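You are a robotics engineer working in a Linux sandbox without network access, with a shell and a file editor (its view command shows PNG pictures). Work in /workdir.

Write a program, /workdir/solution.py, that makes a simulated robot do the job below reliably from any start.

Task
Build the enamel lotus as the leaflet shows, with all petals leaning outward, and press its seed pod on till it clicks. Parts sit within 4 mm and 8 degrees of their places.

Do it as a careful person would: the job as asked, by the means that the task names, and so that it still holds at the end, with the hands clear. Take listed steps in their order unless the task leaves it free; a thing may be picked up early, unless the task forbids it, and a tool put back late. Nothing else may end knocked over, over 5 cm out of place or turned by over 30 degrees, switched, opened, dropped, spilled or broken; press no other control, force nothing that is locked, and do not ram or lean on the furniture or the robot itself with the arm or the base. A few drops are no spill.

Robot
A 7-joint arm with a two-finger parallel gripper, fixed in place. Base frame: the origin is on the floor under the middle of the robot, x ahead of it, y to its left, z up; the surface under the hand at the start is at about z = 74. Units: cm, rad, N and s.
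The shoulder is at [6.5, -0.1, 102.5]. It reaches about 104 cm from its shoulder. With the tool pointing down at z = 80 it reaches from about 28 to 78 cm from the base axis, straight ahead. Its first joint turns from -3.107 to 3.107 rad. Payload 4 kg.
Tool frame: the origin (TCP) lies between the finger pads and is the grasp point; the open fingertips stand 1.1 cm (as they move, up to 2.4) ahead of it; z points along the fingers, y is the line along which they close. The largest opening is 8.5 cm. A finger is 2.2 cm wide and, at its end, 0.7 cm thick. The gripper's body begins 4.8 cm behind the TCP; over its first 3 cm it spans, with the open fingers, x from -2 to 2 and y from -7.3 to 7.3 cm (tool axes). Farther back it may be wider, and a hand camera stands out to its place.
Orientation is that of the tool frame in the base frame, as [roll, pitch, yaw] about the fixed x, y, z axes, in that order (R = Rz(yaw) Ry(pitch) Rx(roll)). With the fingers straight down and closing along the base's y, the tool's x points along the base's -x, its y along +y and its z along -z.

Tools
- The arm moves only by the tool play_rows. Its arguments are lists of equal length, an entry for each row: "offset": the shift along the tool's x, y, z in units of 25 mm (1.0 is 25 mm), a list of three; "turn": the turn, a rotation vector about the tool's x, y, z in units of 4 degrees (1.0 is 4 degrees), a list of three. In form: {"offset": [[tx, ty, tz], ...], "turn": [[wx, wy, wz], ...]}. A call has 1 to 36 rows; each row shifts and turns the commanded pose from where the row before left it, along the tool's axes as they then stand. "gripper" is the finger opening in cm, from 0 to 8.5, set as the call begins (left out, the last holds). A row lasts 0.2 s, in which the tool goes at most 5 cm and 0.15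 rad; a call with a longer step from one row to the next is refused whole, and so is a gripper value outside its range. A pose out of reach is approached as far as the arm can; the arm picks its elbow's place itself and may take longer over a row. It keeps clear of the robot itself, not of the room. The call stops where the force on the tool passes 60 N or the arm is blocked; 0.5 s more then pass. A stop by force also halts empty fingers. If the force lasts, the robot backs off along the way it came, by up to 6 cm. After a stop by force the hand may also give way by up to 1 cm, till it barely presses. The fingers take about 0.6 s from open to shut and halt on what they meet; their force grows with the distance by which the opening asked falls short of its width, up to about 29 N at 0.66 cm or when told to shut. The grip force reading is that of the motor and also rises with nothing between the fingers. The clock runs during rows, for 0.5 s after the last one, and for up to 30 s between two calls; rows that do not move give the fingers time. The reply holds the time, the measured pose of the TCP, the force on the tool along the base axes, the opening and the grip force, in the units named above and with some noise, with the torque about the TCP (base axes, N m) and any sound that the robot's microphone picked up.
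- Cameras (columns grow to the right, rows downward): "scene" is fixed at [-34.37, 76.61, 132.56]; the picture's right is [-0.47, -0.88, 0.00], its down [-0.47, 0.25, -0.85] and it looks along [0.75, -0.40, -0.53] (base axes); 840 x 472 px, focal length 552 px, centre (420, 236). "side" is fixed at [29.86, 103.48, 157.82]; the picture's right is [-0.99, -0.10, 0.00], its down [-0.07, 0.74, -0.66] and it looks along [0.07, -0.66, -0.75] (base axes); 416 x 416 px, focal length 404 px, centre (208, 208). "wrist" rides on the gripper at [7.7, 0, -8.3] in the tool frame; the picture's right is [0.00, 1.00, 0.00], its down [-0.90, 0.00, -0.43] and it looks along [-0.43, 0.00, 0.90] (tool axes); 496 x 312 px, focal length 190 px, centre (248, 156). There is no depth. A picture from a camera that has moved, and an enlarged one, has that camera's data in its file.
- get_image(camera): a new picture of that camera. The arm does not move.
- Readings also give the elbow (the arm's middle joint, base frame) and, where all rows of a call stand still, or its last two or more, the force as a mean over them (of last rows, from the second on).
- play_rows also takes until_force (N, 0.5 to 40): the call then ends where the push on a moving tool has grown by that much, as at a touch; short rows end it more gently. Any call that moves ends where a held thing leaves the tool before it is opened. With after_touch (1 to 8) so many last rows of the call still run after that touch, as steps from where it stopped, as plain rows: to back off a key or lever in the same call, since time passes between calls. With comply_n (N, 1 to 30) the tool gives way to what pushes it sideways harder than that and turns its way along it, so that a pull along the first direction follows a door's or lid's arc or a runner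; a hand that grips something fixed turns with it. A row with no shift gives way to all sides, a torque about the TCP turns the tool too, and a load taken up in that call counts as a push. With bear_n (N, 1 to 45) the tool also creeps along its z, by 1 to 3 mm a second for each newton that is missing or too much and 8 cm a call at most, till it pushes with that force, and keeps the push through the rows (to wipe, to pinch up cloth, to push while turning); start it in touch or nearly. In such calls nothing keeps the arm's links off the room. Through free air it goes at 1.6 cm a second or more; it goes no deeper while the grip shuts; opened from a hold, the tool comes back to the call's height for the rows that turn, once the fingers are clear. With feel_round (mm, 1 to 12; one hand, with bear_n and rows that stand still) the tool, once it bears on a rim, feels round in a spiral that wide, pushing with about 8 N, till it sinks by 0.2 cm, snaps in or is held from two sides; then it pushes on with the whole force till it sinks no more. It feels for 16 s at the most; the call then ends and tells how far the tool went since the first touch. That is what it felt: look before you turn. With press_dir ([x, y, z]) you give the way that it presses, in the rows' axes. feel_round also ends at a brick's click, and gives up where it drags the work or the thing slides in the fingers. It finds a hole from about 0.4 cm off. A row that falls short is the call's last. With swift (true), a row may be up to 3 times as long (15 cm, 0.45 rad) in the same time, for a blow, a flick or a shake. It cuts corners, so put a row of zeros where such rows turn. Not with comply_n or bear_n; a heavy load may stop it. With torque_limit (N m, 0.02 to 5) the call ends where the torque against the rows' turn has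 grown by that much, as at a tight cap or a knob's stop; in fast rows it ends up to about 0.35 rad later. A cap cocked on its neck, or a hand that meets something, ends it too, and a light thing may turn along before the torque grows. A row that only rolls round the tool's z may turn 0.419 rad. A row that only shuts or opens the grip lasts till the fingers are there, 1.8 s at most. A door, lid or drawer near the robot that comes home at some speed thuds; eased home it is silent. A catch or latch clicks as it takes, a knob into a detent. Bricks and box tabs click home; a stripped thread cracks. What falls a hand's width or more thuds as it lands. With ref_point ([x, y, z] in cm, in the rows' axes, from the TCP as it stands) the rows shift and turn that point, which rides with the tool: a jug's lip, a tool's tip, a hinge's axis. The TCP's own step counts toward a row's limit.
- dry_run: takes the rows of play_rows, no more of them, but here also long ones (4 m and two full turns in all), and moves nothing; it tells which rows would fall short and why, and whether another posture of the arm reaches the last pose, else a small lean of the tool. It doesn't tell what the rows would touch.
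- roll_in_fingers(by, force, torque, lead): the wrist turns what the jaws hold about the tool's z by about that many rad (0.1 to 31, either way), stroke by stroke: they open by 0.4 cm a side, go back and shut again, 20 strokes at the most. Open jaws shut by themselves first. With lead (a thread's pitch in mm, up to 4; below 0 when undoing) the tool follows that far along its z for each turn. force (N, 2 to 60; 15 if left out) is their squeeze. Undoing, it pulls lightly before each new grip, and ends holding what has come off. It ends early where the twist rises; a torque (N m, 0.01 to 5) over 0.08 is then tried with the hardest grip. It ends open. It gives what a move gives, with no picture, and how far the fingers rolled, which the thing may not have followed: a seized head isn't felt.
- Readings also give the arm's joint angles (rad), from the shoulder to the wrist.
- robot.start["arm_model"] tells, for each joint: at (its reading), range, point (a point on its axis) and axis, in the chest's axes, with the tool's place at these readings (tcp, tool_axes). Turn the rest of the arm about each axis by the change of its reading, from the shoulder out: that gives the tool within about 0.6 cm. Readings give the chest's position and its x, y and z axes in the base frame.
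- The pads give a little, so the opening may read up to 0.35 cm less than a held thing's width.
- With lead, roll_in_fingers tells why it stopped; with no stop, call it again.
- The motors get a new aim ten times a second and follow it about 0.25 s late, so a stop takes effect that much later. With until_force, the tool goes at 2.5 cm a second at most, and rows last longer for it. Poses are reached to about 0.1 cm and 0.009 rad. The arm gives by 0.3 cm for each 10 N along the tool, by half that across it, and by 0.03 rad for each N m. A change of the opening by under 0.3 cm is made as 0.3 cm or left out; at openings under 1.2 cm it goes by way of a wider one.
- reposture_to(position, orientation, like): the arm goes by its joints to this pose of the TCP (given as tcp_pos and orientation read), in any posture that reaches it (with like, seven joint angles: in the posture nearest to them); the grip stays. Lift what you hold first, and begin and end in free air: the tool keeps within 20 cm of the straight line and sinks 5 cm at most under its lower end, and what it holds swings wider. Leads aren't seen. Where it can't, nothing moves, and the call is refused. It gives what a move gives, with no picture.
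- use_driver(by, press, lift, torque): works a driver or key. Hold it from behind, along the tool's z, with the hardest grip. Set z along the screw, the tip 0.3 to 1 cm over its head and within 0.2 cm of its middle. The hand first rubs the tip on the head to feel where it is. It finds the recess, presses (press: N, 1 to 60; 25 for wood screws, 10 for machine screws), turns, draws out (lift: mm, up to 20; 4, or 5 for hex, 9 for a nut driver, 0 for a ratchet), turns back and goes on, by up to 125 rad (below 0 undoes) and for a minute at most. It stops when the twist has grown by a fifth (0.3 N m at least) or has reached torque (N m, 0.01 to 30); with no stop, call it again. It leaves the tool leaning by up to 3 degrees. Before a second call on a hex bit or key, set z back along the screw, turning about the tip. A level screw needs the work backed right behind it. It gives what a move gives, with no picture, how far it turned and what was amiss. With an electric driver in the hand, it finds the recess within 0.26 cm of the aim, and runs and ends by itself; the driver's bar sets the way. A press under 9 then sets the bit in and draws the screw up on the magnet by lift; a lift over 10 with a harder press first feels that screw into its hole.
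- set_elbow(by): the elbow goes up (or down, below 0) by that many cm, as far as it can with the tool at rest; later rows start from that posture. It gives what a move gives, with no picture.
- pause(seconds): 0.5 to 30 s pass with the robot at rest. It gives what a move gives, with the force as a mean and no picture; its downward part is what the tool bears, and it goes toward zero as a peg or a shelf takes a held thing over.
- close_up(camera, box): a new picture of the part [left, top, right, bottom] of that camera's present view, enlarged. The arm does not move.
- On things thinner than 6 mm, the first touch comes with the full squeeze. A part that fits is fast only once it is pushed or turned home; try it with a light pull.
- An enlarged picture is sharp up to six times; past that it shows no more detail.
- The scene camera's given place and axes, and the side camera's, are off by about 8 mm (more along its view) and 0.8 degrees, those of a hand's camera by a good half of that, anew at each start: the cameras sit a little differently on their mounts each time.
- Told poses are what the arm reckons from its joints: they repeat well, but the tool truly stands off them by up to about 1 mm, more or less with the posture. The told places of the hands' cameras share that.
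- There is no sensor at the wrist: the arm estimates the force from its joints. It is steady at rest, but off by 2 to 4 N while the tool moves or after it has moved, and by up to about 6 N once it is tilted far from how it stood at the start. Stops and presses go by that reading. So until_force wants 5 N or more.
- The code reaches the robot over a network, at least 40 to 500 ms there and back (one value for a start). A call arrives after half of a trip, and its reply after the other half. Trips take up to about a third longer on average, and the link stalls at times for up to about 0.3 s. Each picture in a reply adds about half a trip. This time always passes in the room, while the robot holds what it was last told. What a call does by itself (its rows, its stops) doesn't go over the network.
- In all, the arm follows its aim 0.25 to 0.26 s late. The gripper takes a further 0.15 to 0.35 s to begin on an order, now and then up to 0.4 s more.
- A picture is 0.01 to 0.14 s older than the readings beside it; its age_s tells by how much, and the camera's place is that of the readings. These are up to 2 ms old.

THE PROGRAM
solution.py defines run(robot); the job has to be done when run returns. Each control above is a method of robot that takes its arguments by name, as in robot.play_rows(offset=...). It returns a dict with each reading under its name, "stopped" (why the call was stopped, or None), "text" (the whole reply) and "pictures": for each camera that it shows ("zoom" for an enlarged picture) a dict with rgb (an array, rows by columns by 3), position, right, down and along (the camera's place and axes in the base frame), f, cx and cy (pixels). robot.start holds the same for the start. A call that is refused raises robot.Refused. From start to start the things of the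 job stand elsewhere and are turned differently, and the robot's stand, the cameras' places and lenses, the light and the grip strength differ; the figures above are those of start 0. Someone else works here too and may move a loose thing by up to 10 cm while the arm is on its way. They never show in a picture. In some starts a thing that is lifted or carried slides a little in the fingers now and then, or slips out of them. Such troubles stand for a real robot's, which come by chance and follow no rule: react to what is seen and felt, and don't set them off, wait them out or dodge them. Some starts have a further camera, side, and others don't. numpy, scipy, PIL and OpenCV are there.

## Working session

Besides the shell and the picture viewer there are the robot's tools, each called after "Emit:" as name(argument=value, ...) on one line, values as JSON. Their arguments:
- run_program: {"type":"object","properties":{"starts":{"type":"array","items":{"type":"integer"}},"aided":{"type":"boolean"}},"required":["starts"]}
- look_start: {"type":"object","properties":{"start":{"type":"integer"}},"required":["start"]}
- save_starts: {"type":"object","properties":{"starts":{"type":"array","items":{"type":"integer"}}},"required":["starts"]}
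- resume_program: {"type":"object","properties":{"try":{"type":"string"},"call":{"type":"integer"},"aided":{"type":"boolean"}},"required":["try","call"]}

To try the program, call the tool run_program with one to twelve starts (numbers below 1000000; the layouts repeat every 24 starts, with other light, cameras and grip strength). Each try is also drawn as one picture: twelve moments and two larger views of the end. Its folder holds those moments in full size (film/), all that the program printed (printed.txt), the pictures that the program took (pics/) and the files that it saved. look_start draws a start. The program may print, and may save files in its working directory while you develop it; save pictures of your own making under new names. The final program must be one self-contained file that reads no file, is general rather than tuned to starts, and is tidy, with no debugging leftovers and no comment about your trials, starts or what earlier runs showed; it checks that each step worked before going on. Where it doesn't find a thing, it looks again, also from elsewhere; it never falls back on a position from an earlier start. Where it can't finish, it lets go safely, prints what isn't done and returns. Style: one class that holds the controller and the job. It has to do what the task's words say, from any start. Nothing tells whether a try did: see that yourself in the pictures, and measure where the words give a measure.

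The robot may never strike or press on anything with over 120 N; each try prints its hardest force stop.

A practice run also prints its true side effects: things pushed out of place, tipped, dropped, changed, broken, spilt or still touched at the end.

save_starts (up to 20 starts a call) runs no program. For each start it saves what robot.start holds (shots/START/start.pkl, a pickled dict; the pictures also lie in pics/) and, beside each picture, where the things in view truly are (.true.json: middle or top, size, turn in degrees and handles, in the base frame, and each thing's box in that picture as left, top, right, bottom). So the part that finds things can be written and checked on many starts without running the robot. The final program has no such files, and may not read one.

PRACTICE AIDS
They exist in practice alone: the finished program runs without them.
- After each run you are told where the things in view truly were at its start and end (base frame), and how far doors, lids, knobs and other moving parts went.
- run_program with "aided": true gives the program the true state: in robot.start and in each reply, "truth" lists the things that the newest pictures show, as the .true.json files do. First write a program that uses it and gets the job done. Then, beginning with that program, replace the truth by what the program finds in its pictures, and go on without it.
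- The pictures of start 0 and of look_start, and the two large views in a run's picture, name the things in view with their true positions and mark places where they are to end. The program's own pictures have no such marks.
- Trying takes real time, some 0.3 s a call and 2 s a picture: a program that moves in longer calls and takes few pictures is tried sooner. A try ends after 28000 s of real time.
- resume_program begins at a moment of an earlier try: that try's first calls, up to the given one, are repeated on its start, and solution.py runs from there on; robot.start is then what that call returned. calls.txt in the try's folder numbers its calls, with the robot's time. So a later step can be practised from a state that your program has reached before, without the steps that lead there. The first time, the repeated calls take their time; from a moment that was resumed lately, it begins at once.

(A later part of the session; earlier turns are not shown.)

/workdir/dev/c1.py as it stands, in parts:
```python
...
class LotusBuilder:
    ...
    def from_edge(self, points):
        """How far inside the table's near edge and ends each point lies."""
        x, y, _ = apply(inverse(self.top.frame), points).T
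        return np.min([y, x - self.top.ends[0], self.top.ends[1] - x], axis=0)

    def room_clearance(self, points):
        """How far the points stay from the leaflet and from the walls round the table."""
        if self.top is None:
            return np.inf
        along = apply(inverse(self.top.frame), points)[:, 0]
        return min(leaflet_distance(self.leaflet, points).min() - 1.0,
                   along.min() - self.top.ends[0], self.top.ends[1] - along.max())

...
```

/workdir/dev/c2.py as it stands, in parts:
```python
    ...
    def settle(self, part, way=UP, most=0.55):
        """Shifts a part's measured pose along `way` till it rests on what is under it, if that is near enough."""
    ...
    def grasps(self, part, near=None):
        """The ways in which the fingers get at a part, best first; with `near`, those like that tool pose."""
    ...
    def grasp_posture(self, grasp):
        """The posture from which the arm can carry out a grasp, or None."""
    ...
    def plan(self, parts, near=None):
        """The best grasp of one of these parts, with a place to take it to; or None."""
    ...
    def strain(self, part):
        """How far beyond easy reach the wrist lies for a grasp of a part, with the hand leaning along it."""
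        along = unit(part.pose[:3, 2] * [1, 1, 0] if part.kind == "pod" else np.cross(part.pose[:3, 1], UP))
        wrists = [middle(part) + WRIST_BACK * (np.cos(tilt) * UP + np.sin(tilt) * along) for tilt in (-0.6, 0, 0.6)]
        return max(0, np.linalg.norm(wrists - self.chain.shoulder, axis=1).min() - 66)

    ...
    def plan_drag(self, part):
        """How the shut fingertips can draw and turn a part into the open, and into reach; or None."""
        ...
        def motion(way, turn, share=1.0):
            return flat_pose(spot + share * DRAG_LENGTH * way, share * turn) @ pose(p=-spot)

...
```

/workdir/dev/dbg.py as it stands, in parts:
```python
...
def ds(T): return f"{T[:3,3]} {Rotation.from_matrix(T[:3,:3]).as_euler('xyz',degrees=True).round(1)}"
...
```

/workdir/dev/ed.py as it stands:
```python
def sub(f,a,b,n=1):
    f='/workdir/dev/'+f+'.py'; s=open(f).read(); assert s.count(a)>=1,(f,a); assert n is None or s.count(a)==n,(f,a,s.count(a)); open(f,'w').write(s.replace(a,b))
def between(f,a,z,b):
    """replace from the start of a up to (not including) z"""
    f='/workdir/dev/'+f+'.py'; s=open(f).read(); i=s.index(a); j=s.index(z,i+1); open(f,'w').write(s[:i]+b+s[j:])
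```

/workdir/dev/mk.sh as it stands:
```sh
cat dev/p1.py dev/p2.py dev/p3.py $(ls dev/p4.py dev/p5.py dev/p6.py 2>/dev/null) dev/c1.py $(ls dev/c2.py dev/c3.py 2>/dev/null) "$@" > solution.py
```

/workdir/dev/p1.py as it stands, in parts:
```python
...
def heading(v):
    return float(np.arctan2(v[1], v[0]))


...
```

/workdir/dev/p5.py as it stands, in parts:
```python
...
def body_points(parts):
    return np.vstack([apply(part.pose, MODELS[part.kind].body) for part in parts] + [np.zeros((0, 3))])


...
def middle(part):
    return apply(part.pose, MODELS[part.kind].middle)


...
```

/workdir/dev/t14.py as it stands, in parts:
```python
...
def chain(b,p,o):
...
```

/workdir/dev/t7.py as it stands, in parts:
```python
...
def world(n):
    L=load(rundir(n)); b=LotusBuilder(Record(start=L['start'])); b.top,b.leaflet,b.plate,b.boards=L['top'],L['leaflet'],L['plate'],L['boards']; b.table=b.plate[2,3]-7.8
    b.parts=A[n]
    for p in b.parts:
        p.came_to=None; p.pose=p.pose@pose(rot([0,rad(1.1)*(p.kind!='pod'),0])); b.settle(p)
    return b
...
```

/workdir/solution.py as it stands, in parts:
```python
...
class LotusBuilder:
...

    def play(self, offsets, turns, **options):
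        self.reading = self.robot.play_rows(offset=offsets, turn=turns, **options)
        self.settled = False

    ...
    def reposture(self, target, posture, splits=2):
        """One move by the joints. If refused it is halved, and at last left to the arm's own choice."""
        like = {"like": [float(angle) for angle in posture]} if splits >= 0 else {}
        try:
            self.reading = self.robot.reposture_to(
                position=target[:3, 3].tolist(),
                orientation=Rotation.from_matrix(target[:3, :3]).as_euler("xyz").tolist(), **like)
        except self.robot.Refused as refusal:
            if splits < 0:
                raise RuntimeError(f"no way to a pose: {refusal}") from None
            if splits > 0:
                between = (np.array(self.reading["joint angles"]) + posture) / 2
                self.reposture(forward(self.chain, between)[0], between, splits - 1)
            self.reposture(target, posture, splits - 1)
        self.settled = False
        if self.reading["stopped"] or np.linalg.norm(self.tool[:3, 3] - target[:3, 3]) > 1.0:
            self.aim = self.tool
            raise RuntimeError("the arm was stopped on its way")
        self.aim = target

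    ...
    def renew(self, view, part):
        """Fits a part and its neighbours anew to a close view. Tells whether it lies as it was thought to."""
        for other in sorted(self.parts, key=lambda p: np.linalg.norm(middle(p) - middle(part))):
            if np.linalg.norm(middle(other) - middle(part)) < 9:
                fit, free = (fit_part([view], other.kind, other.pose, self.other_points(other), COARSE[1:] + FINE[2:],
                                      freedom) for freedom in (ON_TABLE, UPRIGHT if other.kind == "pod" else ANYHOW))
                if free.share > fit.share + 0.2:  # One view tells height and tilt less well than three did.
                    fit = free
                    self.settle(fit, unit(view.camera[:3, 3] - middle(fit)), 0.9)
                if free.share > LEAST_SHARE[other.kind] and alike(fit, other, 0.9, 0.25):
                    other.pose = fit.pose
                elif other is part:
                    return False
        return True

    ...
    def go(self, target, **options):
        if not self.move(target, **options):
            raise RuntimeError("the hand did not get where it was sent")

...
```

```bash
cd /workdir && export OMP_NUM_THREADS=1 && cat > dev/t51.py <<'E'
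src=open('dev/t7.py').read().split("if __name__")[0]; exec(src)
b=world(10)
print(b.top.ends, ds(b.top.frame), [ds(T) for T in b.boards], b.chain.shoulder)
for p in b.parts: print(p.kind, middle(p), ds(p.pose), b.room_clearance(body_points([p])), b.from_edge(middle(p)[None]))
p=min((p for p in b.parts if p.kind=='large'),key=lambda p:np.linalg.norm(middle(p)[:2]-[19,80]))
b.parts=[q for q in b.parts if q.kind!='large' or q is p]
b.flower={('large',k) for k in range(4)}
for _ in range(8):
    G=b.grasps(p); print(len(G), sum(b.grasp_posture(g) is not None for g in G), b.strain(p))
    pl=b.plan([p])
    if pl: print('plan',pl.goal.on,pl.grasp.worth); break
    d=b.plan_drag(p); print(d.spot,d.way,np.degrees(heading(d.motion[:,0])))
    b.drags.append((d.spot,d.way)); p.pose=d.motion@p.pose; b.settle(p)
E
python dev/t51.py; head -c 1500 runs/022_start10/printed.txt; grep -n "drag" runs/022_start10/notes.txt
```

```text
[-66.0, 61.0] [22.26 25.6  74.05] [  0.    0.  -44.3] ['[14.62 66.24 74.05] [  0.    0.  -40.4]', '[60.8  25.   74.05] [  0.    0.  -40.3]'] [  6.02   0.01 102.47]
large [31.28 64.14 74.42] [28.67 66.56 75.31] [ -2.1  57.5 -44.2] 8.035703687204162 [33.89]
large [23.06 67.08 75.49] [21.69 70.41 76.16] [ -8.   53.7 -73.2] 9.267300226384222 [30.25]
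large [19.46 80.17 74.08] [16.9  82.74 74.55] [-27.4  47.9 -63.7] 9.942934144660114 [25.89]
large [ 6.97 57.15 75.5 ] [ 8.89 59.81 77.12] [  -4.3   69.7 -129. ] 24.617712063895645 [11.9]
large [ 0.25 62.75 75.53] [ 2.22 65.38 77.13] [   2.    69.4 -125.3] 21.731233690892267 [11.22]
small [66.77 15.61 75.06] [66.09 11.94 75.12] [ 3.8 66.  83. ] 19.061839622130933 [22.16]
small [67.67 34.47 75.42] [68.67 38.04 75.  ] [ -17.    57.5 -121.2] 12.247866784157267 [34.69]
small [56.33 26.97 75.81] [59.64 25.92 77.19] [-84.5  71.2  86. ] 27.61480252110485 [24.78]
small [62.09 40.27 75.  ] [61.19 36.69 75.56] [ 2.  73.8 77.7] 11.895747618323469 [38.32]
small [44.01 22.58 74.85] [45.95 25.39 76.37] [ -33.3   89.1 -157.7] 34.768175605075776 [13.03]
pod [80.66  9.9  75.57] [78.25  9.01 75.17] [-59.2  72.8 -40.3] 6.132609687210014 [8.23]
6 0 7.241568954630779
[19.46 80.17 74.59] [0.97 0.26 0.  ] -40.10704565915762
6 0 0.5601321979911802
[22.84 81.07 74.59] [ 0.87 -0.5   0.  ] 0.0
6 0 0
[25.87 79.32 74.59] [-0.87  0.5   0.  ] 0.0
6 0 0.5601321979911802
[22.84 81.07 74.59] [-0.71  0.71  0.  ] 0.0
6 0 2.292411829486184
[20.37 83.55 74.59] [ 0.71 -0.71  0.  ] 0.0
6 0 0.5601321979911802
[22.84 81.07 74.59] [ 0.87 -0.5   0.  ] 0.0
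6 0 0
[25.87 79.32 74.59] [ 0.87 -0.5   0.  ] 0.0
6 0 0
[28.9  77.57 74.59] [-0.87  0.5   0.  ] 0.0
Setback: the arm was stopped on its way.
Setback: the arm was stopped on its way.
Setback: the hand did not get where it was sent.
Setback: the hand did not get where it was sent.
Setback: the arm was stopped on its way.
The lotus is built and its pod has clicked.
e e lS lS ! e i lS lR lS lTc e lS i sSxx sSx ! e sR sS ! e ! e i 0 DRAG e sTc e sT e sT e sR sS 0 DRAG e sTc e ! e i sTc e sTc e sTc e sT e sRxxx sS i pT e pT e pE pS i flower 11 real 2633
257:1246 v147 drag [57.63 25.64 75.48] [ 0.26 -0.97  0.  ]
333:1644 v186 drag [41.05 21.26 74.92] [-0.87 -0.5   0.  ]
```

Emit:
run_program(starts=[21,50,53,60,61,62,63,64,65,66,67,68], aided=false)

```text
start 21: the program ran to its end; ended at 1900 s after 1074 calls; force stops 0; side effects: none; picture: runs/028_start21/film.png
truly, at the start (base frame, cm): lotus stand middle [41.3, 24.7, 78.5], turned -87.0 degrees; large petal middle [26.5, 53.6, 75.0], turned 146.0 degrees; large petal middle [20.7, 61.9, 76.0], turned 18.0 degrees; large petal middle [21.8, 48.5, 78.4], turned 52.0 degrees; large petal middle [28.8, 67.6, 74.7], turned 35.0 degrees; large petal middle [7.9, 61.9, 75.0], turned -80.0 degrees; small petal middle [59.6, 2.6, 75.8], turned 31.0 degrees; small petal middle [49.9, 10.4, 74.8], turned 17.0 degrees; small petal middle [69.3, -1.6, 75.0], turned -115.0 degrees; small petal middle [67.9, 27.1, 75.4], turned 46.0 degrees; small petal middle [75.9, 17.2, 75.4], turned -58.0 degrees; seed pod middle [74.1, 2.6, 76.1], turned -9.0 degrees; small petal board middle [66.0, 12.6, 75.2], turned -50.0 degrees
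truly, at the end (base frame, cm): lotus stand middle [41.3, 24.7, 78.5], turned -87.0 degrees; large petal middle [34.2, 24.3, 83.7], turned -177.0 degrees; large petal middle [38.8, 31.3, 83.7], turned 111.0 degrees; large petal middle [46.9, 29.1, 83.7], turned 39.0 degrees; large petal middle [47.3, 20.7, 83.7], turned -33.0 degrees; large petal middle [39.5, 17.8, 83.7], turned -105.0 degrees; small petal middle [38.3, 22.2, 84.4], turned -141.0 degrees; small petal middle [38.1, 26.8, 84.4], turned 147.0 degrees; small petal middle [45.3, 24.8, 84.4], turned 3.0 degrees; small petal middle [42.4, 28.4, 84.4], turned 75.0 degrees; small petal middle [42.7, 21.0, 84.4], turned -69.0 degrees; seed pod middle [41.3, 24.7, 84.1], turned 114.0 degrees; small petal board middle [66.0, 12.6, 75.2], turned -50.0 degrees
Setback: the fingers did not close on the seed pod.
Setback: the fingers did not close on the seed pod.
Setback: the hand did not get where it was sent.
Setback: the arm was stopped on its way.
The lotus is built and its pod has clicked.
e e lS lS lS lS lS i sRx sS sT e sR sS sT e sRxxxx sS sT e sRxx sS sTc e sR sS i ? e e ! e ! ! e ! e pE pS i flower 11 real 2077

start 50: the program ran to its end; ended at 2380 s after 1107 calls; force stops 0; side effects: none; picture: runs/028_start50/film.png
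truly, at the start (base frame, cm): lotus stand middle [35.3, 37.4, 78.5], turned 26.0 degrees; large petal middle [7.7, 61.5, 75.0], turned -117.0 degrees; large petal middle [19.5, 45.2, 74.6], turned 139.0 degrees; large petal middle [27.0, 62.2, 76.4], turned -150.0 degrees; large petal middle [20.5, 72.9, 75.0], turned 7.0 degrees; large petal middle [32.1, 56.1, 75.2], turned 72.0 degrees; small petal middle [57.9, 12.5, 76.4], turned 87.0 degrees; small petal middle [59.2, 4.2, 74.5], turned -54.0 degrees; small petal middle [70.8, 5.7, 76.1], turned 21.0 degrees; small petal middle [71.0, 28.0, 75.4], turned 8.0 degrees; small petal middle [74.9, 20.6, 75.4], turned 108.0 degrees; seed pod middle [85.9, 17.4, 75.8], turned 116.0 degrees; small petal board middle [70.2, 14.5, 75.2], turned -46.0 degrees
truly, at the end (base frame, cm): lotus stand middle [35.3, 37.4, 78.5], turned 26.0 degrees; large petal middle [42.4, 38.4, 83.7], turned 8.0 degrees; large petal middle [30.2, 32.5, 83.7], turned -136.0 degrees; large petal middle [36.6, 44.4, 83.7], turned 80.0 degrees; large petal middle [29.0, 40.7, 83.7], turned 152.0 degrees; large petal middle [38.5, 31.0, 83.7], turned -64.0 degrees; small petal middle [33.6, 40.9, 84.4], turned 116.0 degrees; small petal middle [38.1, 40.1, 84.4], turned 44.0 degrees; small petal middle [38.8, 35.6, 84.4], turned -28.0 degrees; small petal middle [34.6, 33.5, 84.4], turned -100.0 degrees; small petal middle [31.4, 36.9, 84.4], turned -172.0 degrees; seed pod middle [35.3, 37.4, 84.1], turned -52.0 degrees; small petal board middle [70.2, 14.5, 75.2], turned -46.0 degrees
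Setback: the arm was stopped on its way.
Setback: the hand did not get where it was sent.
The lotus is built and its pod has clicked.
e e lS lS lS lR lS lTc e lSx i sT e sS sR sS ! e sTc e sR sS sTc e sR sS PUT_AWAY e sTc e sR sS i ? e pT e pE ! e i pT e pE pS i flower 11 real 2178

start 53: the program ran to its end; ended at 1773 s after 826 calls; force stops 0; side effects: none; picture: runs/028_start53/film.png
truly, at the start (base frame, cm): lotus stand middle [34.0, 25.0, 78.5], turned -1.0 degrees; large petal middle [6.3, 52.1, 74.4], turned -70.0 degrees; large petal middle [31.2, 48.6, 75.0], turned 140.0 degrees; large petal middle [19.1, 42.8, 75.6], turned -90.0 degrees; large petal middle [21.1, 67.4, 75.2], turned -133.0 degrees; large petal middle [32.9, 63.3, 74.7], turned -2.0 degrees; small petal middle [63.4, 23.4, 75.3], turned -144.0 degrees; small petal middle [52.1, 6.9, 76.0], turned 94.0 degrees; small petal middle [71.0, -7.0, 74.5], turned 60.0 degrees; small petal middle [75.5, 13.5, 75.3], turned -105.0 degrees; small petal middle [54.8, 2.0, 75.0], turned -10.0 degrees; seed pod middle [73.1, 2.6, 76.4], turned 95.0 degrees; small petal board middle [66.1, 9.1, 75.2], turned -42.0 degrees
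truly, at the end (base frame, cm): lotus stand middle [34.1, 25.0, 78.5], turned -1.0 degrees; large petal middle [38.3, 30.7, 83.7], turned 53.0 degrees; large petal middle [40.8, 22.6, 83.7], turned -19.0 degrees; large petal middle [27.2, 23.0, 83.7], turned -163.0 degrees; large petal middle [30.0, 30.9, 83.7], turned 125.0 degrees; large petal middle [33.9, 17.8, 83.7], turned -91.0 degrees; small petal middle [30.4, 26.3, 84.4], turned 161.0 degrees; small petal middle [36.3, 21.8, 84.4], turned -55.0 degrees; small petal middle [31.6, 21.9, 84.4], turned -127.0 degrees; small petal middle [34.1, 28.9, 84.4], turned 89.0 degrees; small petal middle [37.8, 26.1, 84.4], turned 17.0 degrees; seed pod middle [34.1, 25.0, 84.1], turned -173.0 degrees; small petal board middle [66.1, 9.1, 75.2], turned -42.0 degrees
Setback: the arm was stopped on its way.
The lotus is built and its pod has clicked.
e e lS lS lS lS ! e lTc e lS i sS sR sS sR sS sTc e sR sS sTc e sR sS i pE pS i flower 11 real 1755

start 60: the program ran to its end; ended at 2044 s after 979 calls; force stops 0; side effects: none; picture: runs/028_start60/film.png
truly, at the start (base frame, cm): lotus stand middle [46.8, 32.4, 78.5], turned 21.0 degrees; large petal middle [16.3, 56.7, 75.5], turned 178.0 degrees; large petal middle [24.4, 70.6, 75.0], turned -142.0 degrees; large petal middle [34.4, 66.4, 74.9], turned 54.0 degrees; large petal middle [11.5, 68.7, 74.6], turned 25.0 degrees; large petal middle [30.3, 53.8, 75.2], turned -36.0 degrees; small petal middle [56.4, 16.7, 79.1], turned 43.0 degrees; small petal middle [70.1, 20.5, 75.4], turned -44.0 degrees; small petal middle [67.6, 13.0, 75.5], turned -7.0 degrees; small petal middle [64.6, 29.6, 75.2], turned -80.0 degrees; small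 petal middle [74.6, 23.9, 75.4], turned 4.0 degrees; seed pod middle [74.9, 10.1, 76.4], turned 120.0 degrees; small petal board middle [67.7, 15.4, 75.2], turned -47.0 degrees
truly, at the end (base frame, cm): lotus stand middle [46.8, 32.4, 78.5], turned 21.0 degrees; large petal middle [49.4, 25.7, 83.7], turned -69.0 degrees; large petal middle [40.8, 36.2, 83.7], turned 147.0 degrees; large petal middle [48.6, 39.3, 83.7], turned 75.0 degrees; large petal middle [41.3, 27.8, 83.7], turned -141.0 degrees; large petal middle [53.9, 32.8, 83.7], turned 3.0 degrees; small petal middle [49.8, 34.8, 84.4], turned 39.0 degrees; small petal middle [45.4, 36.0, 84.4], turned 111.0 degrees; small petal middle [50.1, 30.3, 84.4], turned -33.0 degrees; small petal middle [42.9, 32.1, 84.4], turned -177.0 degrees; small petal middle [45.8, 28.6, 84.4], turned -105.0 degrees; seed pod middle [46.8, 32.4, 84.1], turned 124.0 degrees; small petal board middle [67.7, 15.4, 75.2], turned -47.0 degrees
The lotus is built and its pod has clicked.
e e lSx lT e lS lS lTc e lS lTc e lS i sS sS sT e sTc e sR sS sT e sR sS 0 DRAG e sTc e sR sS i pT e pE pS i flower 11 real 2012

start 61: the program ran to its end; ended at 1921 s after 970 calls; force stops 0; side effects: none; picture: runs/028_start61/film.png
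truly, at the start (base frame, cm): lotus stand middle [39.6, 41.1, 78.5], turned -104.0 degrees; large petal middle [6.6, 61.3, 75.1], turned -46.0 degrees; large petal middle [24.2, 53.8, 75.2], turned -32.0 degrees; large petal middle [20.7, 70.7, 75.3], turned 165.0 degrees; large petal middle [33.4, 57.3, 75.1], turned -68.0 degrees; large petal middle [28.4, 75.4, 74.4], turned -85.0 degrees; small petal middle [65.5, 33.4, 75.3], turned -47.0 degrees; small petal middle [74.1, 23.6, 75.4], turned 2.0 degrees; small petal middle [65.4, 0.5, 74.5], turned -52.0 degrees; small petal middle [48.7, 20.3, 75.3], turned 94.0 degrees; small petal middle [78.5, 19.5, 75.3], turned -176.0 degrees; seed pod middle [68.7, 13.3, 76.4], turned 147.0 degrees; large petal board middle [21.1, 61.9, 75.2], turned -51.0 degrees
truly, at the end (base frame, cm): lotus stand middle [39.6, 41.1, 78.5], turned -104.0 degrees; large petal middle [32.6, 42.8, 83.7], turned 166.0 degrees; large petal middle [46.2, 43.8, 83.7], turned 22.0 degrees; large petal middle [44.1, 35.6, 83.7], turned -50.0 degrees; large petal middle [39.1, 48.2, 83.7], turned 94.0 degrees; large petal middle [35.7, 35.1, 83.7], turned -122.0 degrees; small petal middle [39.8, 37.2, 84.4], turned -86.0 degrees; small petal middle [35.9, 39.7, 84.4], turned -158.0 degrees; small petal middle [37.0, 44.1, 84.4], turned 130.0 degrees; small petal middle [43.4, 40.2, 84.4], turned -14.0 degrees; small petal middle [41.6, 44.4, 84.4], turned 58.0 degrees; seed pod middle [39.6, 41.1, 84.1], turned 157.0 degrees; small petal board middle [64.6, 20.0, 75.2], turned -45.0 degrees; lotus leaflet middle [56.8, 66.8, 87.3], turned -39.0 degrees
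Setback: the arm was stopped on its way.
The lotus is built and its pod has clicked.
e e lS lS ! e lS lTc e lS lTc e lR lS i sS sR sS sTc e sR sS sTc e sR sS 0 DRAG e sT e sR sS i pE pS i flower 11 real 1930

start 62: the program ran to its end; ended at 1856 s after 1010 calls; force stops 0; side effects: none; picture: runs/028_start62/film.png
truly, at the start (base frame, cm): lotus stand middle [44.9, 25.5, 78.5], turned -45.0 degrees; large petal middle [40.0, 58.0, 75.0], turned -125.0 degrees; large petal middle [10.0, 60.0, 74.7], turned 177.0 degrees; large petal middle [26.4, 38.4, 74.4], turned -6.0 degrees; large petal middle [15.8, 47.2, 74.3], turned -39.0 degrees; large petal middle [24.2, 66.5, 75.2], turned -46.0 degrees; small petal middle [69.4, 27.8, 75.0], turned -84.0 degrees; small petal middle [69.7, -2.9, 75.2], turned 4.0 degrees; small petal middle [84.1, 13.7, 75.3], turned -163.0 degrees; small petal middle [75.8, 21.7, 75.4], turned -37.0 degrees; small petal middle [57.5, 6.5, 74.5], turned -61.0 degrees; seed pod middle [71.4, -10.9, 75.5], turned -133.0 degrees
truly, at the end (base frame, cm): lotus stand middle [44.9, 25.5, 78.5], turned -45.0 degrees; large petal middle [38.5, 28.7, 83.7], turned 153.0 degrees; large petal middle [51.9, 26.6, 83.7], turned 9.0 degrees; large petal middle [46.0, 32.5, 83.7], turned 81.0 degrees; large petal middle [48.1, 19.1, 83.7], turned -63.0 degrees; large petal middle [39.8, 20.4, 83.7], turned -135.0 degrees; small petal middle [47.6, 28.3, 84.4], turned 45.0 degrees; small petal middle [43.1, 29.0, 84.4], turned 117.0 degrees; small petal middle [48.4, 23.7, 84.4], turned -27.0 degrees; small petal middle [44.3, 21.6, 84.4], turned -99.0 degrees; small petal middle [41.0, 24.9, 84.4], turned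 -171.0 degrees; seed pod middle [44.9, 25.5, 84.1], turned 144.0 degrees; small petal board middle [71.8, 12.4, 75.2], turned -45.0 degrees
The lotus is built and its pod has clicked.
e e lS lS lS lS lTc e lR lS i sT e sTc e sS sTc e sR sS sT e ? e sTc e sR sS sT e sR sS 0 DRAG e sR sS i pE pS i flower 11 real 1885

start 63: the program ran to its end; ended at 1505 s after 744 calls; force stops 0; side effects: none; picture: runs/028_start63/film.png
truly, at the start (base frame, cm): lotus stand middle [29.8, 38.3, 78.5], turned 151.0 degrees; large petal middle [5.3, 58.9, 74.7], turned -76.0 degrees; large petal middle [16.9, 59.7, 76.1], turned -135.0 degrees; large petal middle [16.4, 51.2, 76.2], turned 56.0 degrees; large petal middle [34.8, 63.5, 75.0], turned 117.0 degrees; large petal middle [19.1, 79.4, 75.0], turned -112.0 degrees; small petal middle [60.9, 6.5, 75.8], turned 48.0 degrees; small petal middle [79.1, 19.1, 75.3], turned 141.0 degrees; small petal middle [61.7, 34.2, 75.3], turned -143.0 degrees; small petal middle [68.4, 30.9, 75.4], turned 56.0 degrees; small petal middle [50.0, 15.1, 74.8], turned -5.0 degrees; seed pod middle [66.5, 24.5, 76.4], turned 114.0 degrees; large petal board middle [19.7, 62.9, 75.2], turned -46.0 degrees
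truly, at the end (base frame, cm): lotus stand middle [29.8, 38.3, 78.5], turned 151.0 degrees; large petal middle [30.7, 31.2, 83.7], turned -83.0 degrees; large petal middle [33.2, 44.6, 83.7], turned 61.0 degrees; large petal middle [36.8, 37.0, 83.7], turned -11.0 degrees; large petal middle [24.9, 43.5, 83.7], turned 133.0 degrees; large petal middle [23.4, 35.2, 83.7], turned -155.0 degrees; small petal middle [29.3, 42.2, 84.4], turned 97.0 degrees; small petal middle [32.5, 35.4, 84.4], turned -47.0 degrees; small petal middle [27.9, 34.9, 84.4], turned -119.0 degrees; small petal middle [33.4, 40.0, 84.4], turned 25.0 degrees; small petal middle [26.0, 39.0, 84.4], turned 169.0 degrees; seed pod middle [29.8, 38.3, 84.1], turned 137.0 degrees; small petal board middle [63.0, 20.5, 75.2], turned -46.0 degrees
The lotus is built and its pod has clicked.
e e lS lS lS lS lS i ? e sS sS sR sS sR sS sTc e sR sS i pT e pE pS i flower 11 real 1347

start 64: the program ran to its end; ended at 1816 s after 973 calls; force stops 0; side effects: none; picture: runs/028_start64/film.png
truly, at the start (base frame, cm): lotus stand middle [37.2, 35.6, 78.5], turned -50.0 degrees; large petal middle [13.7, 58.2, 76.6], turned -82.0 degrees; large petal middle [23.4, 55.1, 75.2], turned 165.0 degrees; large petal middle [33.2, 61.5, 75.2], turned -55.0 degrees; large petal middle [27.5, 74.6, 74.7], turned -27.0 degrees; large petal middle [17.3, 47.8, 74.7], turned -72.0 degrees; small petal middle [71.5, 30.5, 74.6], turned 172.0 degrees; small petal middle [48.9, 19.3, 75.8], turned -35.0 degrees; small petal middle [68.2, 14.8, 75.4], turned -170.0 degrees; small petal middle [61.7, 3.5, 75.1], turned 18.0 degrees; small petal middle [63.7, 25.0, 76.1], turned 41.0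 degrees; seed pod middle [75.9, 20.4, 76.4], turned -67.0 degrees
truly, at the end (base frame, cm): lotus stand middle [37.2, 35.6, 78.5], turned -50.0 degrees; large petal middle [44.3, 36.1, 83.7], turned 4.0 degrees; large petal middle [39.8, 29.0, 83.7], turned -68.0 degrees; large petal middle [39.0, 42.5, 83.7], turned 76.0 degrees; large petal middle [31.7, 31.1, 83.7], turned -140.0 degrees; large petal middle [31.1, 39.5, 83.7], turned 148.0 degrees; small petal middle [40.2, 38.2, 84.4], turned 40.0 degrees; small petal middle [36.2, 31.8, 84.4], turned -104.0 degrees; small petal middle [33.2, 35.4, 84.4], turned -176.0 degrees; small petal middle [35.8, 39.3, 84.4], turned 112.0 degrees; small petal middle [40.5, 33.5, 84.4], turned -32.0 degrees; seed pod middle [37.2, 35.6, 84.1], turned -2.0 degrees; small petal board middle [63.9, 18.5, 75.2], turned -39.0 degrees
Setback: the hand did not get where it was sent.
Setback: the arm was stopped on its way.
The lotus is built and its pod has clicked.
e e lS ! e lS lS lTc e lS lTc e ! e lR lS i sS sT e sS sT e sR sS sTc e sR sS 0 DRAG e 0 DRAG e sR sS i pE pS i flower 11 real 1914

start 65: the program ran to its end; ended at 1811 s after 948 calls; force stops 0; side effects: none; picture: runs/028_start65/film.png
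truly, at the start (base frame, cm): lotus stand middle [53.7, 8.2, 78.5], turned 45.0 degrees; large petal middle [49.1, 55.2, 75.2], turned -107.0 degrees; large petal middle [44.1, 31.9, 74.4], turned 26.0 degrees; large petal middle [60.6, 33.9, 75.0], turned -91.0 degrees; large petal middle [61.2, 54.8, 75.2], turned -161.0 degrees; large petal middle [58.9, 48.2, 75.6], turned 123.0 degrees; small petal middle [64.8, -6.1, 75.3], turned 161.0 degrees; small petal middle [63.5, -17.3, 75.4], turned -53.0 degrees; small petal middle [54.5, -33.1, 74.5], turned -168.0 degrees; small petal middle [64.9, -27.9, 75.3], turned 31.0 degrees; small petal middle [51.3, -30.4, 74.6], turned 143.0 degrees; seed pod middle [40.2, -26.7, 75.8], turned 132.0 degrees; small petal board middle [54.5, -17.0, 75.2], turned -90.0 degrees
truly, at the end (base frame, cm): lotus stand middle [53.7, 8.2, 78.5], turned 45.0 degrees; large petal middle [50.6, 1.8, 83.7], turned -117.0 degrees; large petal middle [58.8, 3.2, 83.7], turned -45.0 degrees; large petal middle [52.6, 15.2, 83.7], turned 99.0 degrees; large petal middle [60.1, 11.5, 83.7], turned 27.0 degrees; large petal middle [46.7, 9.3, 83.7], turned 171.0 degrees; small petal middle [57.6, 7.6, 84.4], turned -9.0 degrees; small petal middle [50.3, 6.4, 84.4], turned -153.0 degrees; small petal middle [50.9, 10.9, 84.4], turned 135.0 degrees; small petal middle [55.5, 11.7, 84.4], turned 63.0 degrees; small petal middle [54.4, 4.3, 84.4], turned -81.0 degrees; seed pod middle [53.7, 8.2, 84.1], turned -153.0 degrees; small petal board middle [54.5, -17.0, 75.2], turned -90.0 degrees; lotus leaflet middle [86.2, 14.2, 87.3], turned -87.0 degrees
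The lotus is built and its pod has clicked.
e e lS lS lTc e lS lTc e lS ? e lTc e lR lS i sS sR sS sR sS sTc e sT e sR sS 0 DRAG e sR sS i pE pS i flower 11 real 1847

start 66: the program ran to its end; ended at 1833 s after 909 calls; force stops 0; side effects: none; picture: runs/028_start66/film.png
truly, at the start (base frame, cm): lotus stand middle [32.4, 27.1, 78.5], turned 0.0 degrees; large petal middle [33.0, 60.8, 74.4], turned 132.0 degrees; large petal middle [5.5, 60.1, 76.0], turned 73.0 degrees; large petal middle [13.4, 47.3, 76.4], turned 62.0 degrees; large petal middle [11.9, 64.5, 76.6], turned 44.0 degrees; large petal middle [20.6, 60.8, 75.3], turned -119.0 degrees; small petal middle [49.9, 16.8, 79.1], turned 45.0 degrees; small petal middle [62.9, -1.5, 74.6], turned 69.0 degrees; small petal middle [67.2, 21.1, 75.4], turned 14.0 degrees; small petal middle [44.5, 18.3, 74.6], turned 18.0 degrees; small petal middle [53.9, 6.2, 76.0], turned 53.0 degrees; seed pod middle [67.8, 14.4, 76.4], turned 38.0 degrees; small petal board middle [61.2, 15.9, 75.2], turned -45.0 degrees
truly, at the end (base frame, cm): lotus stand middle [32.4, 27.1, 78.5], turned 0.0 degrees; large petal middle [39.2, 24.9, 83.7], turned -18.0 degrees; large petal middle [25.6, 24.9, 83.7], turned -162.0 degrees; large petal middle [36.5, 32.9, 83.7], turned 54.0 degrees; large petal middle [28.2, 32.9, 83.7], turned 126.0 degrees; large petal middle [32.4, 20.0, 83.7], turned -90.0 degrees; small petal middle [28.6, 28.3, 84.4], turned 162.0 degrees; small petal middle [32.3, 31.0, 84.4], turned 90.0 degrees; small petal middle [36.1, 28.4, 84.4], turned 18.0 degrees; small petal middle [30.1, 23.9, 84.4], turned -126.0 degrees; small petal middle [34.7, 23.9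, 84.4], turned -54.0 degrees; seed pod middle [32.4, 27.1, 84.1], turned 54.0 degrees; small petal board middle [61.2, 15.9, 75.2], turned -45.0 degrees
Setback: the arm was stopped on its way.
The lotus is built and its pod has clicked.
e e lS lS lS lS lTc e lS i sS sS ! e sTc e sR sS 0 DRAG e 0 DRAG e 0 DRAG e sTc e sR sS 0 DRAG e sTc e sR sS i pE pS i flower 11 real 1880

start 67: the program ran to its end; ended at 1960 s after 1020 calls; force stops 0; side effects: none; picture: runs/028_start67/film.png
truly, at the start (base frame, cm): lotus stand middle [48.2, 19.2, 78.5], turned -45.0 degrees; large petal middle [19.7, 59.3, 75.0], turned 20.0 degrees; large petal middle [43.6, 49.6, 75.2], turned 55.0 degrees; large petal middle [36.4, 40.6, 74.7], turned -67.0 degrees; large petal middle [33.4, 64.4, 75.2], turned -29.0 degrees; large petal middle [36.1, 57.8, 75.2], turned 141.0 degrees; small petal middle [76.1, 15.6, 76.0], turned -67.0 degrees; small petal middle [74.3, 22.8, 75.4], turned -44.0 degrees; small petal middle [60.5, 7.3, 76.3], turned 57.0 degrees; small petal middle [76.1, 2.3, 76.1], turned 53.0 degrees; small petal middle [69.9, -5.0, 74.5], turned -56.0 degrees; seed pod middle [88.4, 7.9, 76.3], turned -15.0 degrees
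truly, at the end (base frame, cm): lotus stand middle [48.2, 19.2, 78.5], turned -45.0 degrees; large petal middle [41.8, 22.4, 83.7], turned 153.0 degrees; large petal middle [49.3, 26.3, 83.7], turned 81.0 degrees; large petal middle [51.5, 12.9, 83.7], turned -63.0 degrees; large petal middle [55.2, 20.4, 83.7], turned 9.0 degrees; large petal middle [43.2, 14.2, 83.7], turned -135.0 degrees; small petal middle [51.7, 17.4, 84.4], turned -27.0 degrees; small petal middle [44.3, 18.6, 84.4], turned -171.0 degrees; small petal middle [47.6, 15.4, 84.4], turned -99.0 degrees; small petal middle [51.0, 22.0, 84.4], turned 45.0 degrees; small petal middle [46.4, 22.7, 84.4], turned 117.0 degrees; seed pod middle [48.2, 19.2, 84.1], turned -110.0 degrees; small petal board middle [74.7, 10.5, 75.2], turned -37.0 degrees
Setback: the fingers did not close on the large petal.
Setback: the hand did not get where it was sent.
The lotus is built and its pod has clicked.
e e lS lS lS lS e ! lTc e lS i sS sR sS sT e sT e sTc e sR sS sT e sT e sR sS sT e sR sS i ! e pT e pE pS i flower 11 real 2043

start 68: the program ran to its end; ended at 1700 s after 967 calls; force stops 0; side effects: none; picture: runs/028_start68/film.png
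truly, at the start (base frame, cm): lotus stand middle [47.1, 29.8, 78.5], turned -82.0 degrees; large petal middle [10.7, 57.7, 75.6], turned -158.0 degrees; large petal middle [30.8, 53.9, 75.0], turned 123.0 degrees; large petal middle [20.7, 44.1, 74.5], turned -14.0 degrees; large petal middle [16.1, 71.8, 74.7], turned 168.0 degrees; large petal middle [36.6, 65.2, 74.9], turned -51.0 degrees; small petal middle [54.8, 18.3, 75.3], turned 15.0 degrees; small petal middle [73.6, 9.8, 75.3], turned 122.0 degrees; small petal middle [68.9, -2.8, 74.6], turned 12.0 degrees; small petal middle [78.6, 15.8, 75.3], turned 145.0 degrees; small petal middle [57.9, 7.6, 75.8], turned 38.0 degrees; seed pod middle [68.5, 11.3, 76.4], turned 163.0 degrees; large petal board middle [23.7, 60.5, 75.2], turned -45.0 degrees
truly, at the end (base frame, cm): lotus stand middle [47.1, 29.8, 78.5], turned -82.0 degrees; large petal middle [52.2, 34.8, 83.7], turned 44.0 degrees; large petal middle [43.9, 36.2, 83.7], turned 116.0 degrees; large petal middle [53.4, 26.5, 83.7], turned -28.0 degrees; large petal middle [40.0, 28.8, 83.7], turned -172.0 degrees; large petal middle [45.9, 22.8, 83.7], turned -100.0 degrees; small petal middle [43.6, 31.7, 84.4], turned 152.0 degrees; small petal middle [51.0, 30.4, 84.4], turned 8.0 degrees; small petal middle [48.8, 26.3, 84.4], turned -64.0 degrees; small petal middle [44.3, 27.1, 84.4], turned -136.0 degrees; small petal middle [47.7, 33.7, 84.4], turned 80.0 degrees; seed pod middle [47.1, 29.8, 84.1], turned -121.0 degrees; small petal board middle [66.3, 15.6, 75.2], turned -37.0 degrees
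Setback: the fingers did not close on the small petal.
The lotus is built and its pod has clicked.
e e lS lS lTc e lS lTc e lS 0 DRAG e lR lS i sS sR sS e ! sT e sT e sR sS DRAG e sR sS 0 DRAG e sR sS i pE pS i flower 11 real 1778
```

```bash
cd /workdir && cp -r dev bak/028 2>/dev/null; rm -f bak/028/*.pkl; for d in runs/028_start*; do echo "== $d"; grep -B2 "SETBACK" $d/notes.txt | cut -c1-230; done
```

```text
== runs/028_start21
1544 v206   play {'gripper': 0.0} stop: None F [-2.6, 2.5, 3.3] w 3.16 z 76.67
1569 v209 examine [ 82.75 -10.97  75.71] 9 p0.60 flower 10
1569 v209 SETBACK the fingers did not close on the seed pod
--
1588 v210   play {'gripper': 0.0} stop: None F [-2.7, 2.6, 5.0] w 3.51 z 77.04
1614 v213 examine [ 81.87 -11.39  75.62] 9 p0.63 flower 10
1614 v213 SETBACK the fingers did not close on the seed pod
--
1634 v214   play {'gripper': 0.0} stop: None F [-2.4, 2.3, 2.8] w 3.16 z 77.38
1635 v214   play {} stop: stopped in row 6: the held thing left the tool; the commanded pose is now t F [-0.8, 1.7, 2.6] w 0.0 z 80.32
1635 v214 SETBACK the hand did not get where it was sent
--
1686 v219   route 3 edge 4 top 92 clear -0.5
1693 v219   reposture the held thing left the tool; the commanded pose is now the measured one [68.93, 22.23, 84.99]
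1693 v219 SETBACK the arm was stopped on its way
== runs/028_start50
1045 v117   route 1 edge 22 top 88 clear 0.9
1050 v117   reposture the held thing left the tool; the commanded pose is now the measured one [59.6, 28.91, 86.28]
1050 v117 SETBACK the arm was stopped on its way
--
2011 v205   held n0 0.60 tab moved [ 0.07  0.   -0.21] turn [0. 0. 0.] vs rough [0. 0. 0.]
2015 v205   play {'until_force': 10} stop: stopped in row 3: the held thing left the tool; the commanded pose is now t F [0.8, -1.0, 0.9] w 0.0 z 84.74
2015 v205 SETBACK the hand did not get where it was sent
== runs/028_start53
465 v57   route 3 edge 12 top 86 clear -0.3
470 v57   reposture the held thing left the tool; the commanded pose is now the measured one [6.63, 53.14, 85.2]
470 v57 SETBACK the arm was stopped on its way
== runs/028_start60
== runs/028_start61
324 v39   route 4 edge 13 top 97 clear 0.6
328 v39   reposture the held thing left the tool; the commanded pose is now the measured one [21.77, 52.54, 87.82]
328 v39 SETBACK the arm was stopped on its way
== runs/028_start62
== runs/028_start63
== runs/028_start64
220 v29   play {'gripper': 0.0} stop: None F [-0.4, -0.7, -2.0] w 5.15 z 77.42
223 v29   play {} stop: stopped in row 3: the held thing left the tool; the commanded pose is now t F [-0.2, 0.5, -0.2] w 4.0 z 86.89
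223 v29 SETBACK the hand did not get where it was sent
--
613 v69   route 3 edge 5 top 96 clear 0.8
616 v69   reposture the held thing left the tool; the commanded pose is now the measured one [27.69, 55.77, 87.51]
616 v69 SETBACK the arm was stopped on its way
== runs/028_start65
== runs/028_start66
727 v91   route 3 edge 14 top 87 clear -0.1
739 v91   reposture the held thing left the tool; the commanded pose is now the measured one [2.79, 59.09, 86.31]
739 v91 SETBACK the arm was stopped on its way
== runs/028_start67
404 v56   play {'gripper': 0.0} stop: None F [5.1, 2.5, 5.9] w 0.37 z 78.69
436 v59 examine [35.52 58.25 75.6 ] 9 s0.98 s0.95 s0.95 s0.95 s0.96 p0.72 l0.91 flower 4
436 v59 SETBACK the fingers did not close on the large petal
--
1655 v195   play {'gripper': 0.0} stop: None F [-1.0, 0.7, 0.9] w 3.15 z 77.5
1656 v195   play {} stop: stopped in row 6: the held thing left the tool; the commanded pose is now t F [0.7, 0.0, -0.1] w 0.0 z 80.43
1656 v195 SETBACK the hand did not get where it was sent
== runs/028_start68
898 v114   play {'gripper': 0.0} stop: None F [-1.7, -3.9, 19.0] w 0.88 z 78.05
922 v117 examine [69.9  -3.08 74.52] 9 s0.91 s0.93 p0.82 s0.99 flower 7
922 v117 SETBACK the fingers did not close on the small petal
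```

View /workdir/runs/028_start50/film.png

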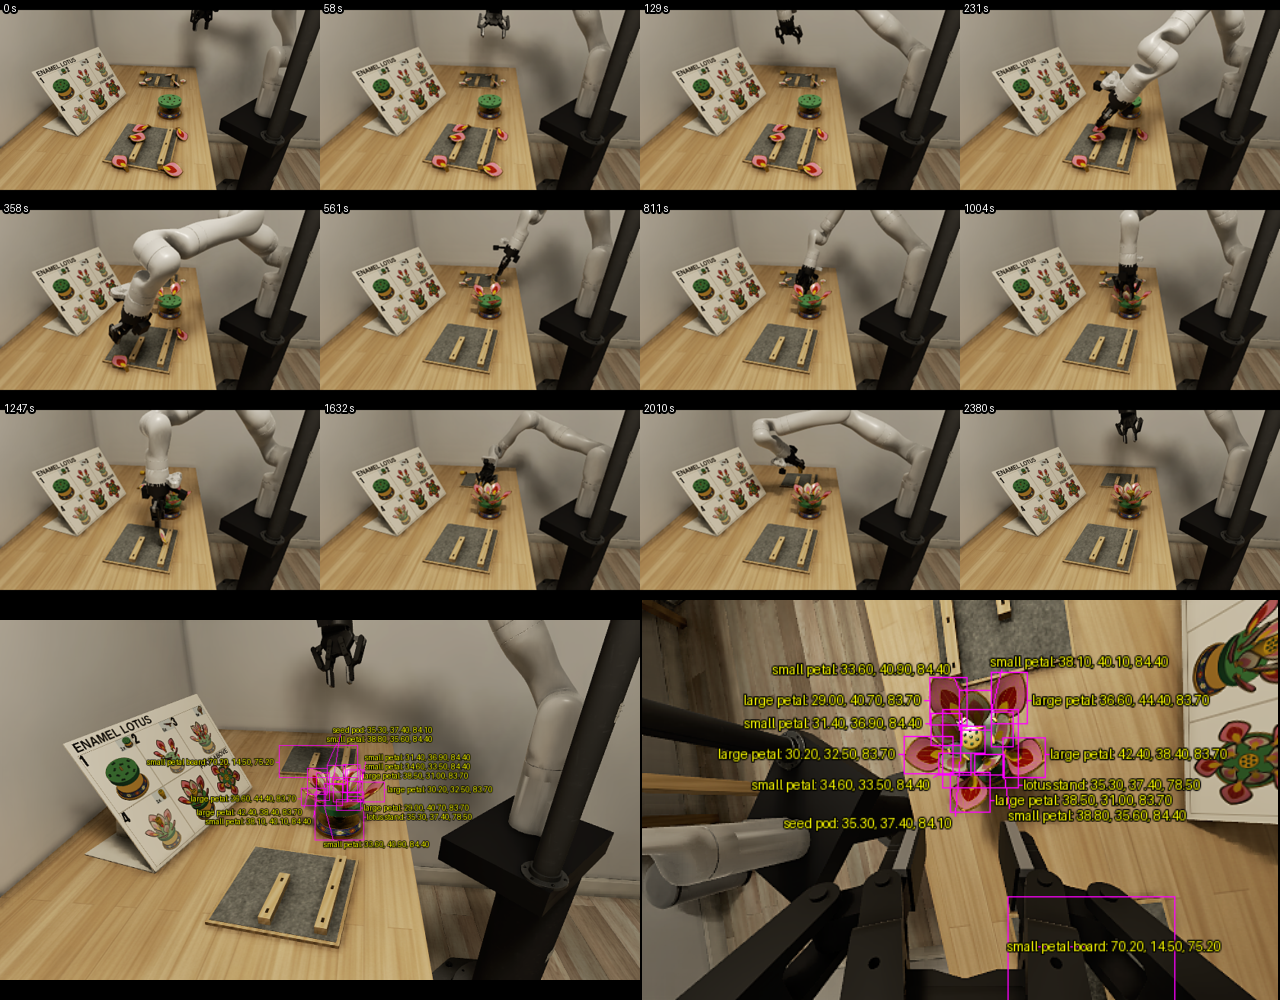

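```bash
cd /workdir && cat > /tmp/e.py <<'E'
exec(open('dev/ed.py').read())
sub('c1','''    def play(self, offsets, turns, **options):''','''    def stoppage(self):
        """The setback of a move that did not arrive, with the reason that the robot gives."""
        return RuntimeError(str(self.reading["stopped"] or "the hand fell short of a pose").split(";")[0])

    def play(self, offsets, turns, **options):''')
sub('c1','''            raise RuntimeError("the arm was stopped on its way")''','''            raise self.stoppage()''')
sub('c3','''            raise RuntimeError("the hand did not get where it was sent")''','''            raise self.stoppage()''')
sub('c3','less well than three did.','less well than three do.')
E
python /tmp/e.py && sh dev/mk.sh && python - <<'E'
import ast,re
s=open('/workdir/solution.py').read(); t=ast.parse(s)
names=[]
for n in ast.walk(t):
    if isinstance(n,(ast.FunctionDef,ast.ClassDef)): names.append(n.name)
    elif isinstance(n,ast.Name) and isinstance(n.ctx,ast.Store): names.append(n.id)
    elif isinstance(n,ast.Attribute) and isinstance(n.ctx,ast.Store): names.append(n.attr)
    elif isinstance(n,ast.arg): names.append(n.arg)
    elif isinstance(n,ast.alias): names.append(n.asname or n.name)
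    elif isinstance(n,ast.Call) and getattr(n.func,'id','')=='Record': names+= [k.arg for k in n.keywords if k.arg]
print([n for n in set(names) if len(re.findall(r'\b'+n+r'\b',s))<2])
# unused args / locals
for f in ast.walk(t):
    if isinstance(f,ast.FunctionDef):
        loads={n.id for n in ast.walk(f) if isinstance(n,ast.Name) and isinstance(n.ctx,ast.Load)}
        st={n.id for n in ast.walk(f) if isinstance(n,ast.Name) and isinstance(n.ctx,ast.Store)}|{a.arg for a in f.args.args}
        u=st-loads-{'_','self'}
        if u: print(f.name,u)
attrs={n.attr for n in ast.walk(t) if isinstance(n,ast.Attribute) and isinstance(n.ctx,ast.Load)}
print({k.arg for n in ast.walk(t) if isinstance(n,ast.Call) and getattr(n.func,'id','')=='Record' for k in n.keywords if k.arg}-attrs)
E
python -m pyflakes solution.py 2>&1 | head -3; awk 'length>120' solution.py; wc solution.py; grep -n "#" solution.py | grep -v -- "------" | cut -c1-170
```

```text
['__init__', 'run']
set()
python3.13: No module named pyflakes
  2189  13659 111988 solution.py
84:# A petal's frame sits under its collar, z up the tab, x the way the blade leans. Its rim, middle
85:# zone and yellow heart are each given along the blade: (from, to, half widths, heights).
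110:# The pod's frame sits under its ferrule, z toward the seeds. Its profile lists (z, radius).
115:# The tab and the collar, as rectangles (half x, half y, z) from below.
188:# A petal leans out by its slot's play.
190:# Where each part comes to rest on the plate, in the leaflet's order.
199:SHOULDER_TURN = 2.0  # Farther round, the upper arm comes to the robot's own mast.
201:# The wrist camera's nominal place in the tool frame.
462:#
463:# An outline is a function of the eye's place (in the part's frame) that gives the visible edge
464:# points, their directions along and out, and the colour change expected on the way out
465:# (zeros where any change will do).
645:    share, tolerance = 0.0, 0.04 if len(views) == 1 else 0.065  # The arm's own error sets views apart.
846:# The least share of its outline that one view has to bear out. The pod's shows poorly on wood.
1040:# Ways to let a part go on the table: pitch and roll from its rest (degrees), and the gap under it.
1760:                if free.share > fit.share + 0.2:  # One view tells height and tilt less well than three do.
1864:        if held.kind == "pod":  # One view tells its tilt less well than the way it lay before.
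1879:        if held.kind == "pod":  # Its spin doesn't count.
```

```bash
cd /workdir && sh dev/mk.sh dev/dbg.py && python -c "import ast;ast.parse(open('solution.py').read())" && df -h /workdir | tail -1 && du -sh runs
```

```text
/dev/vda        252G   15G   67G  18% /
12G	runs
```

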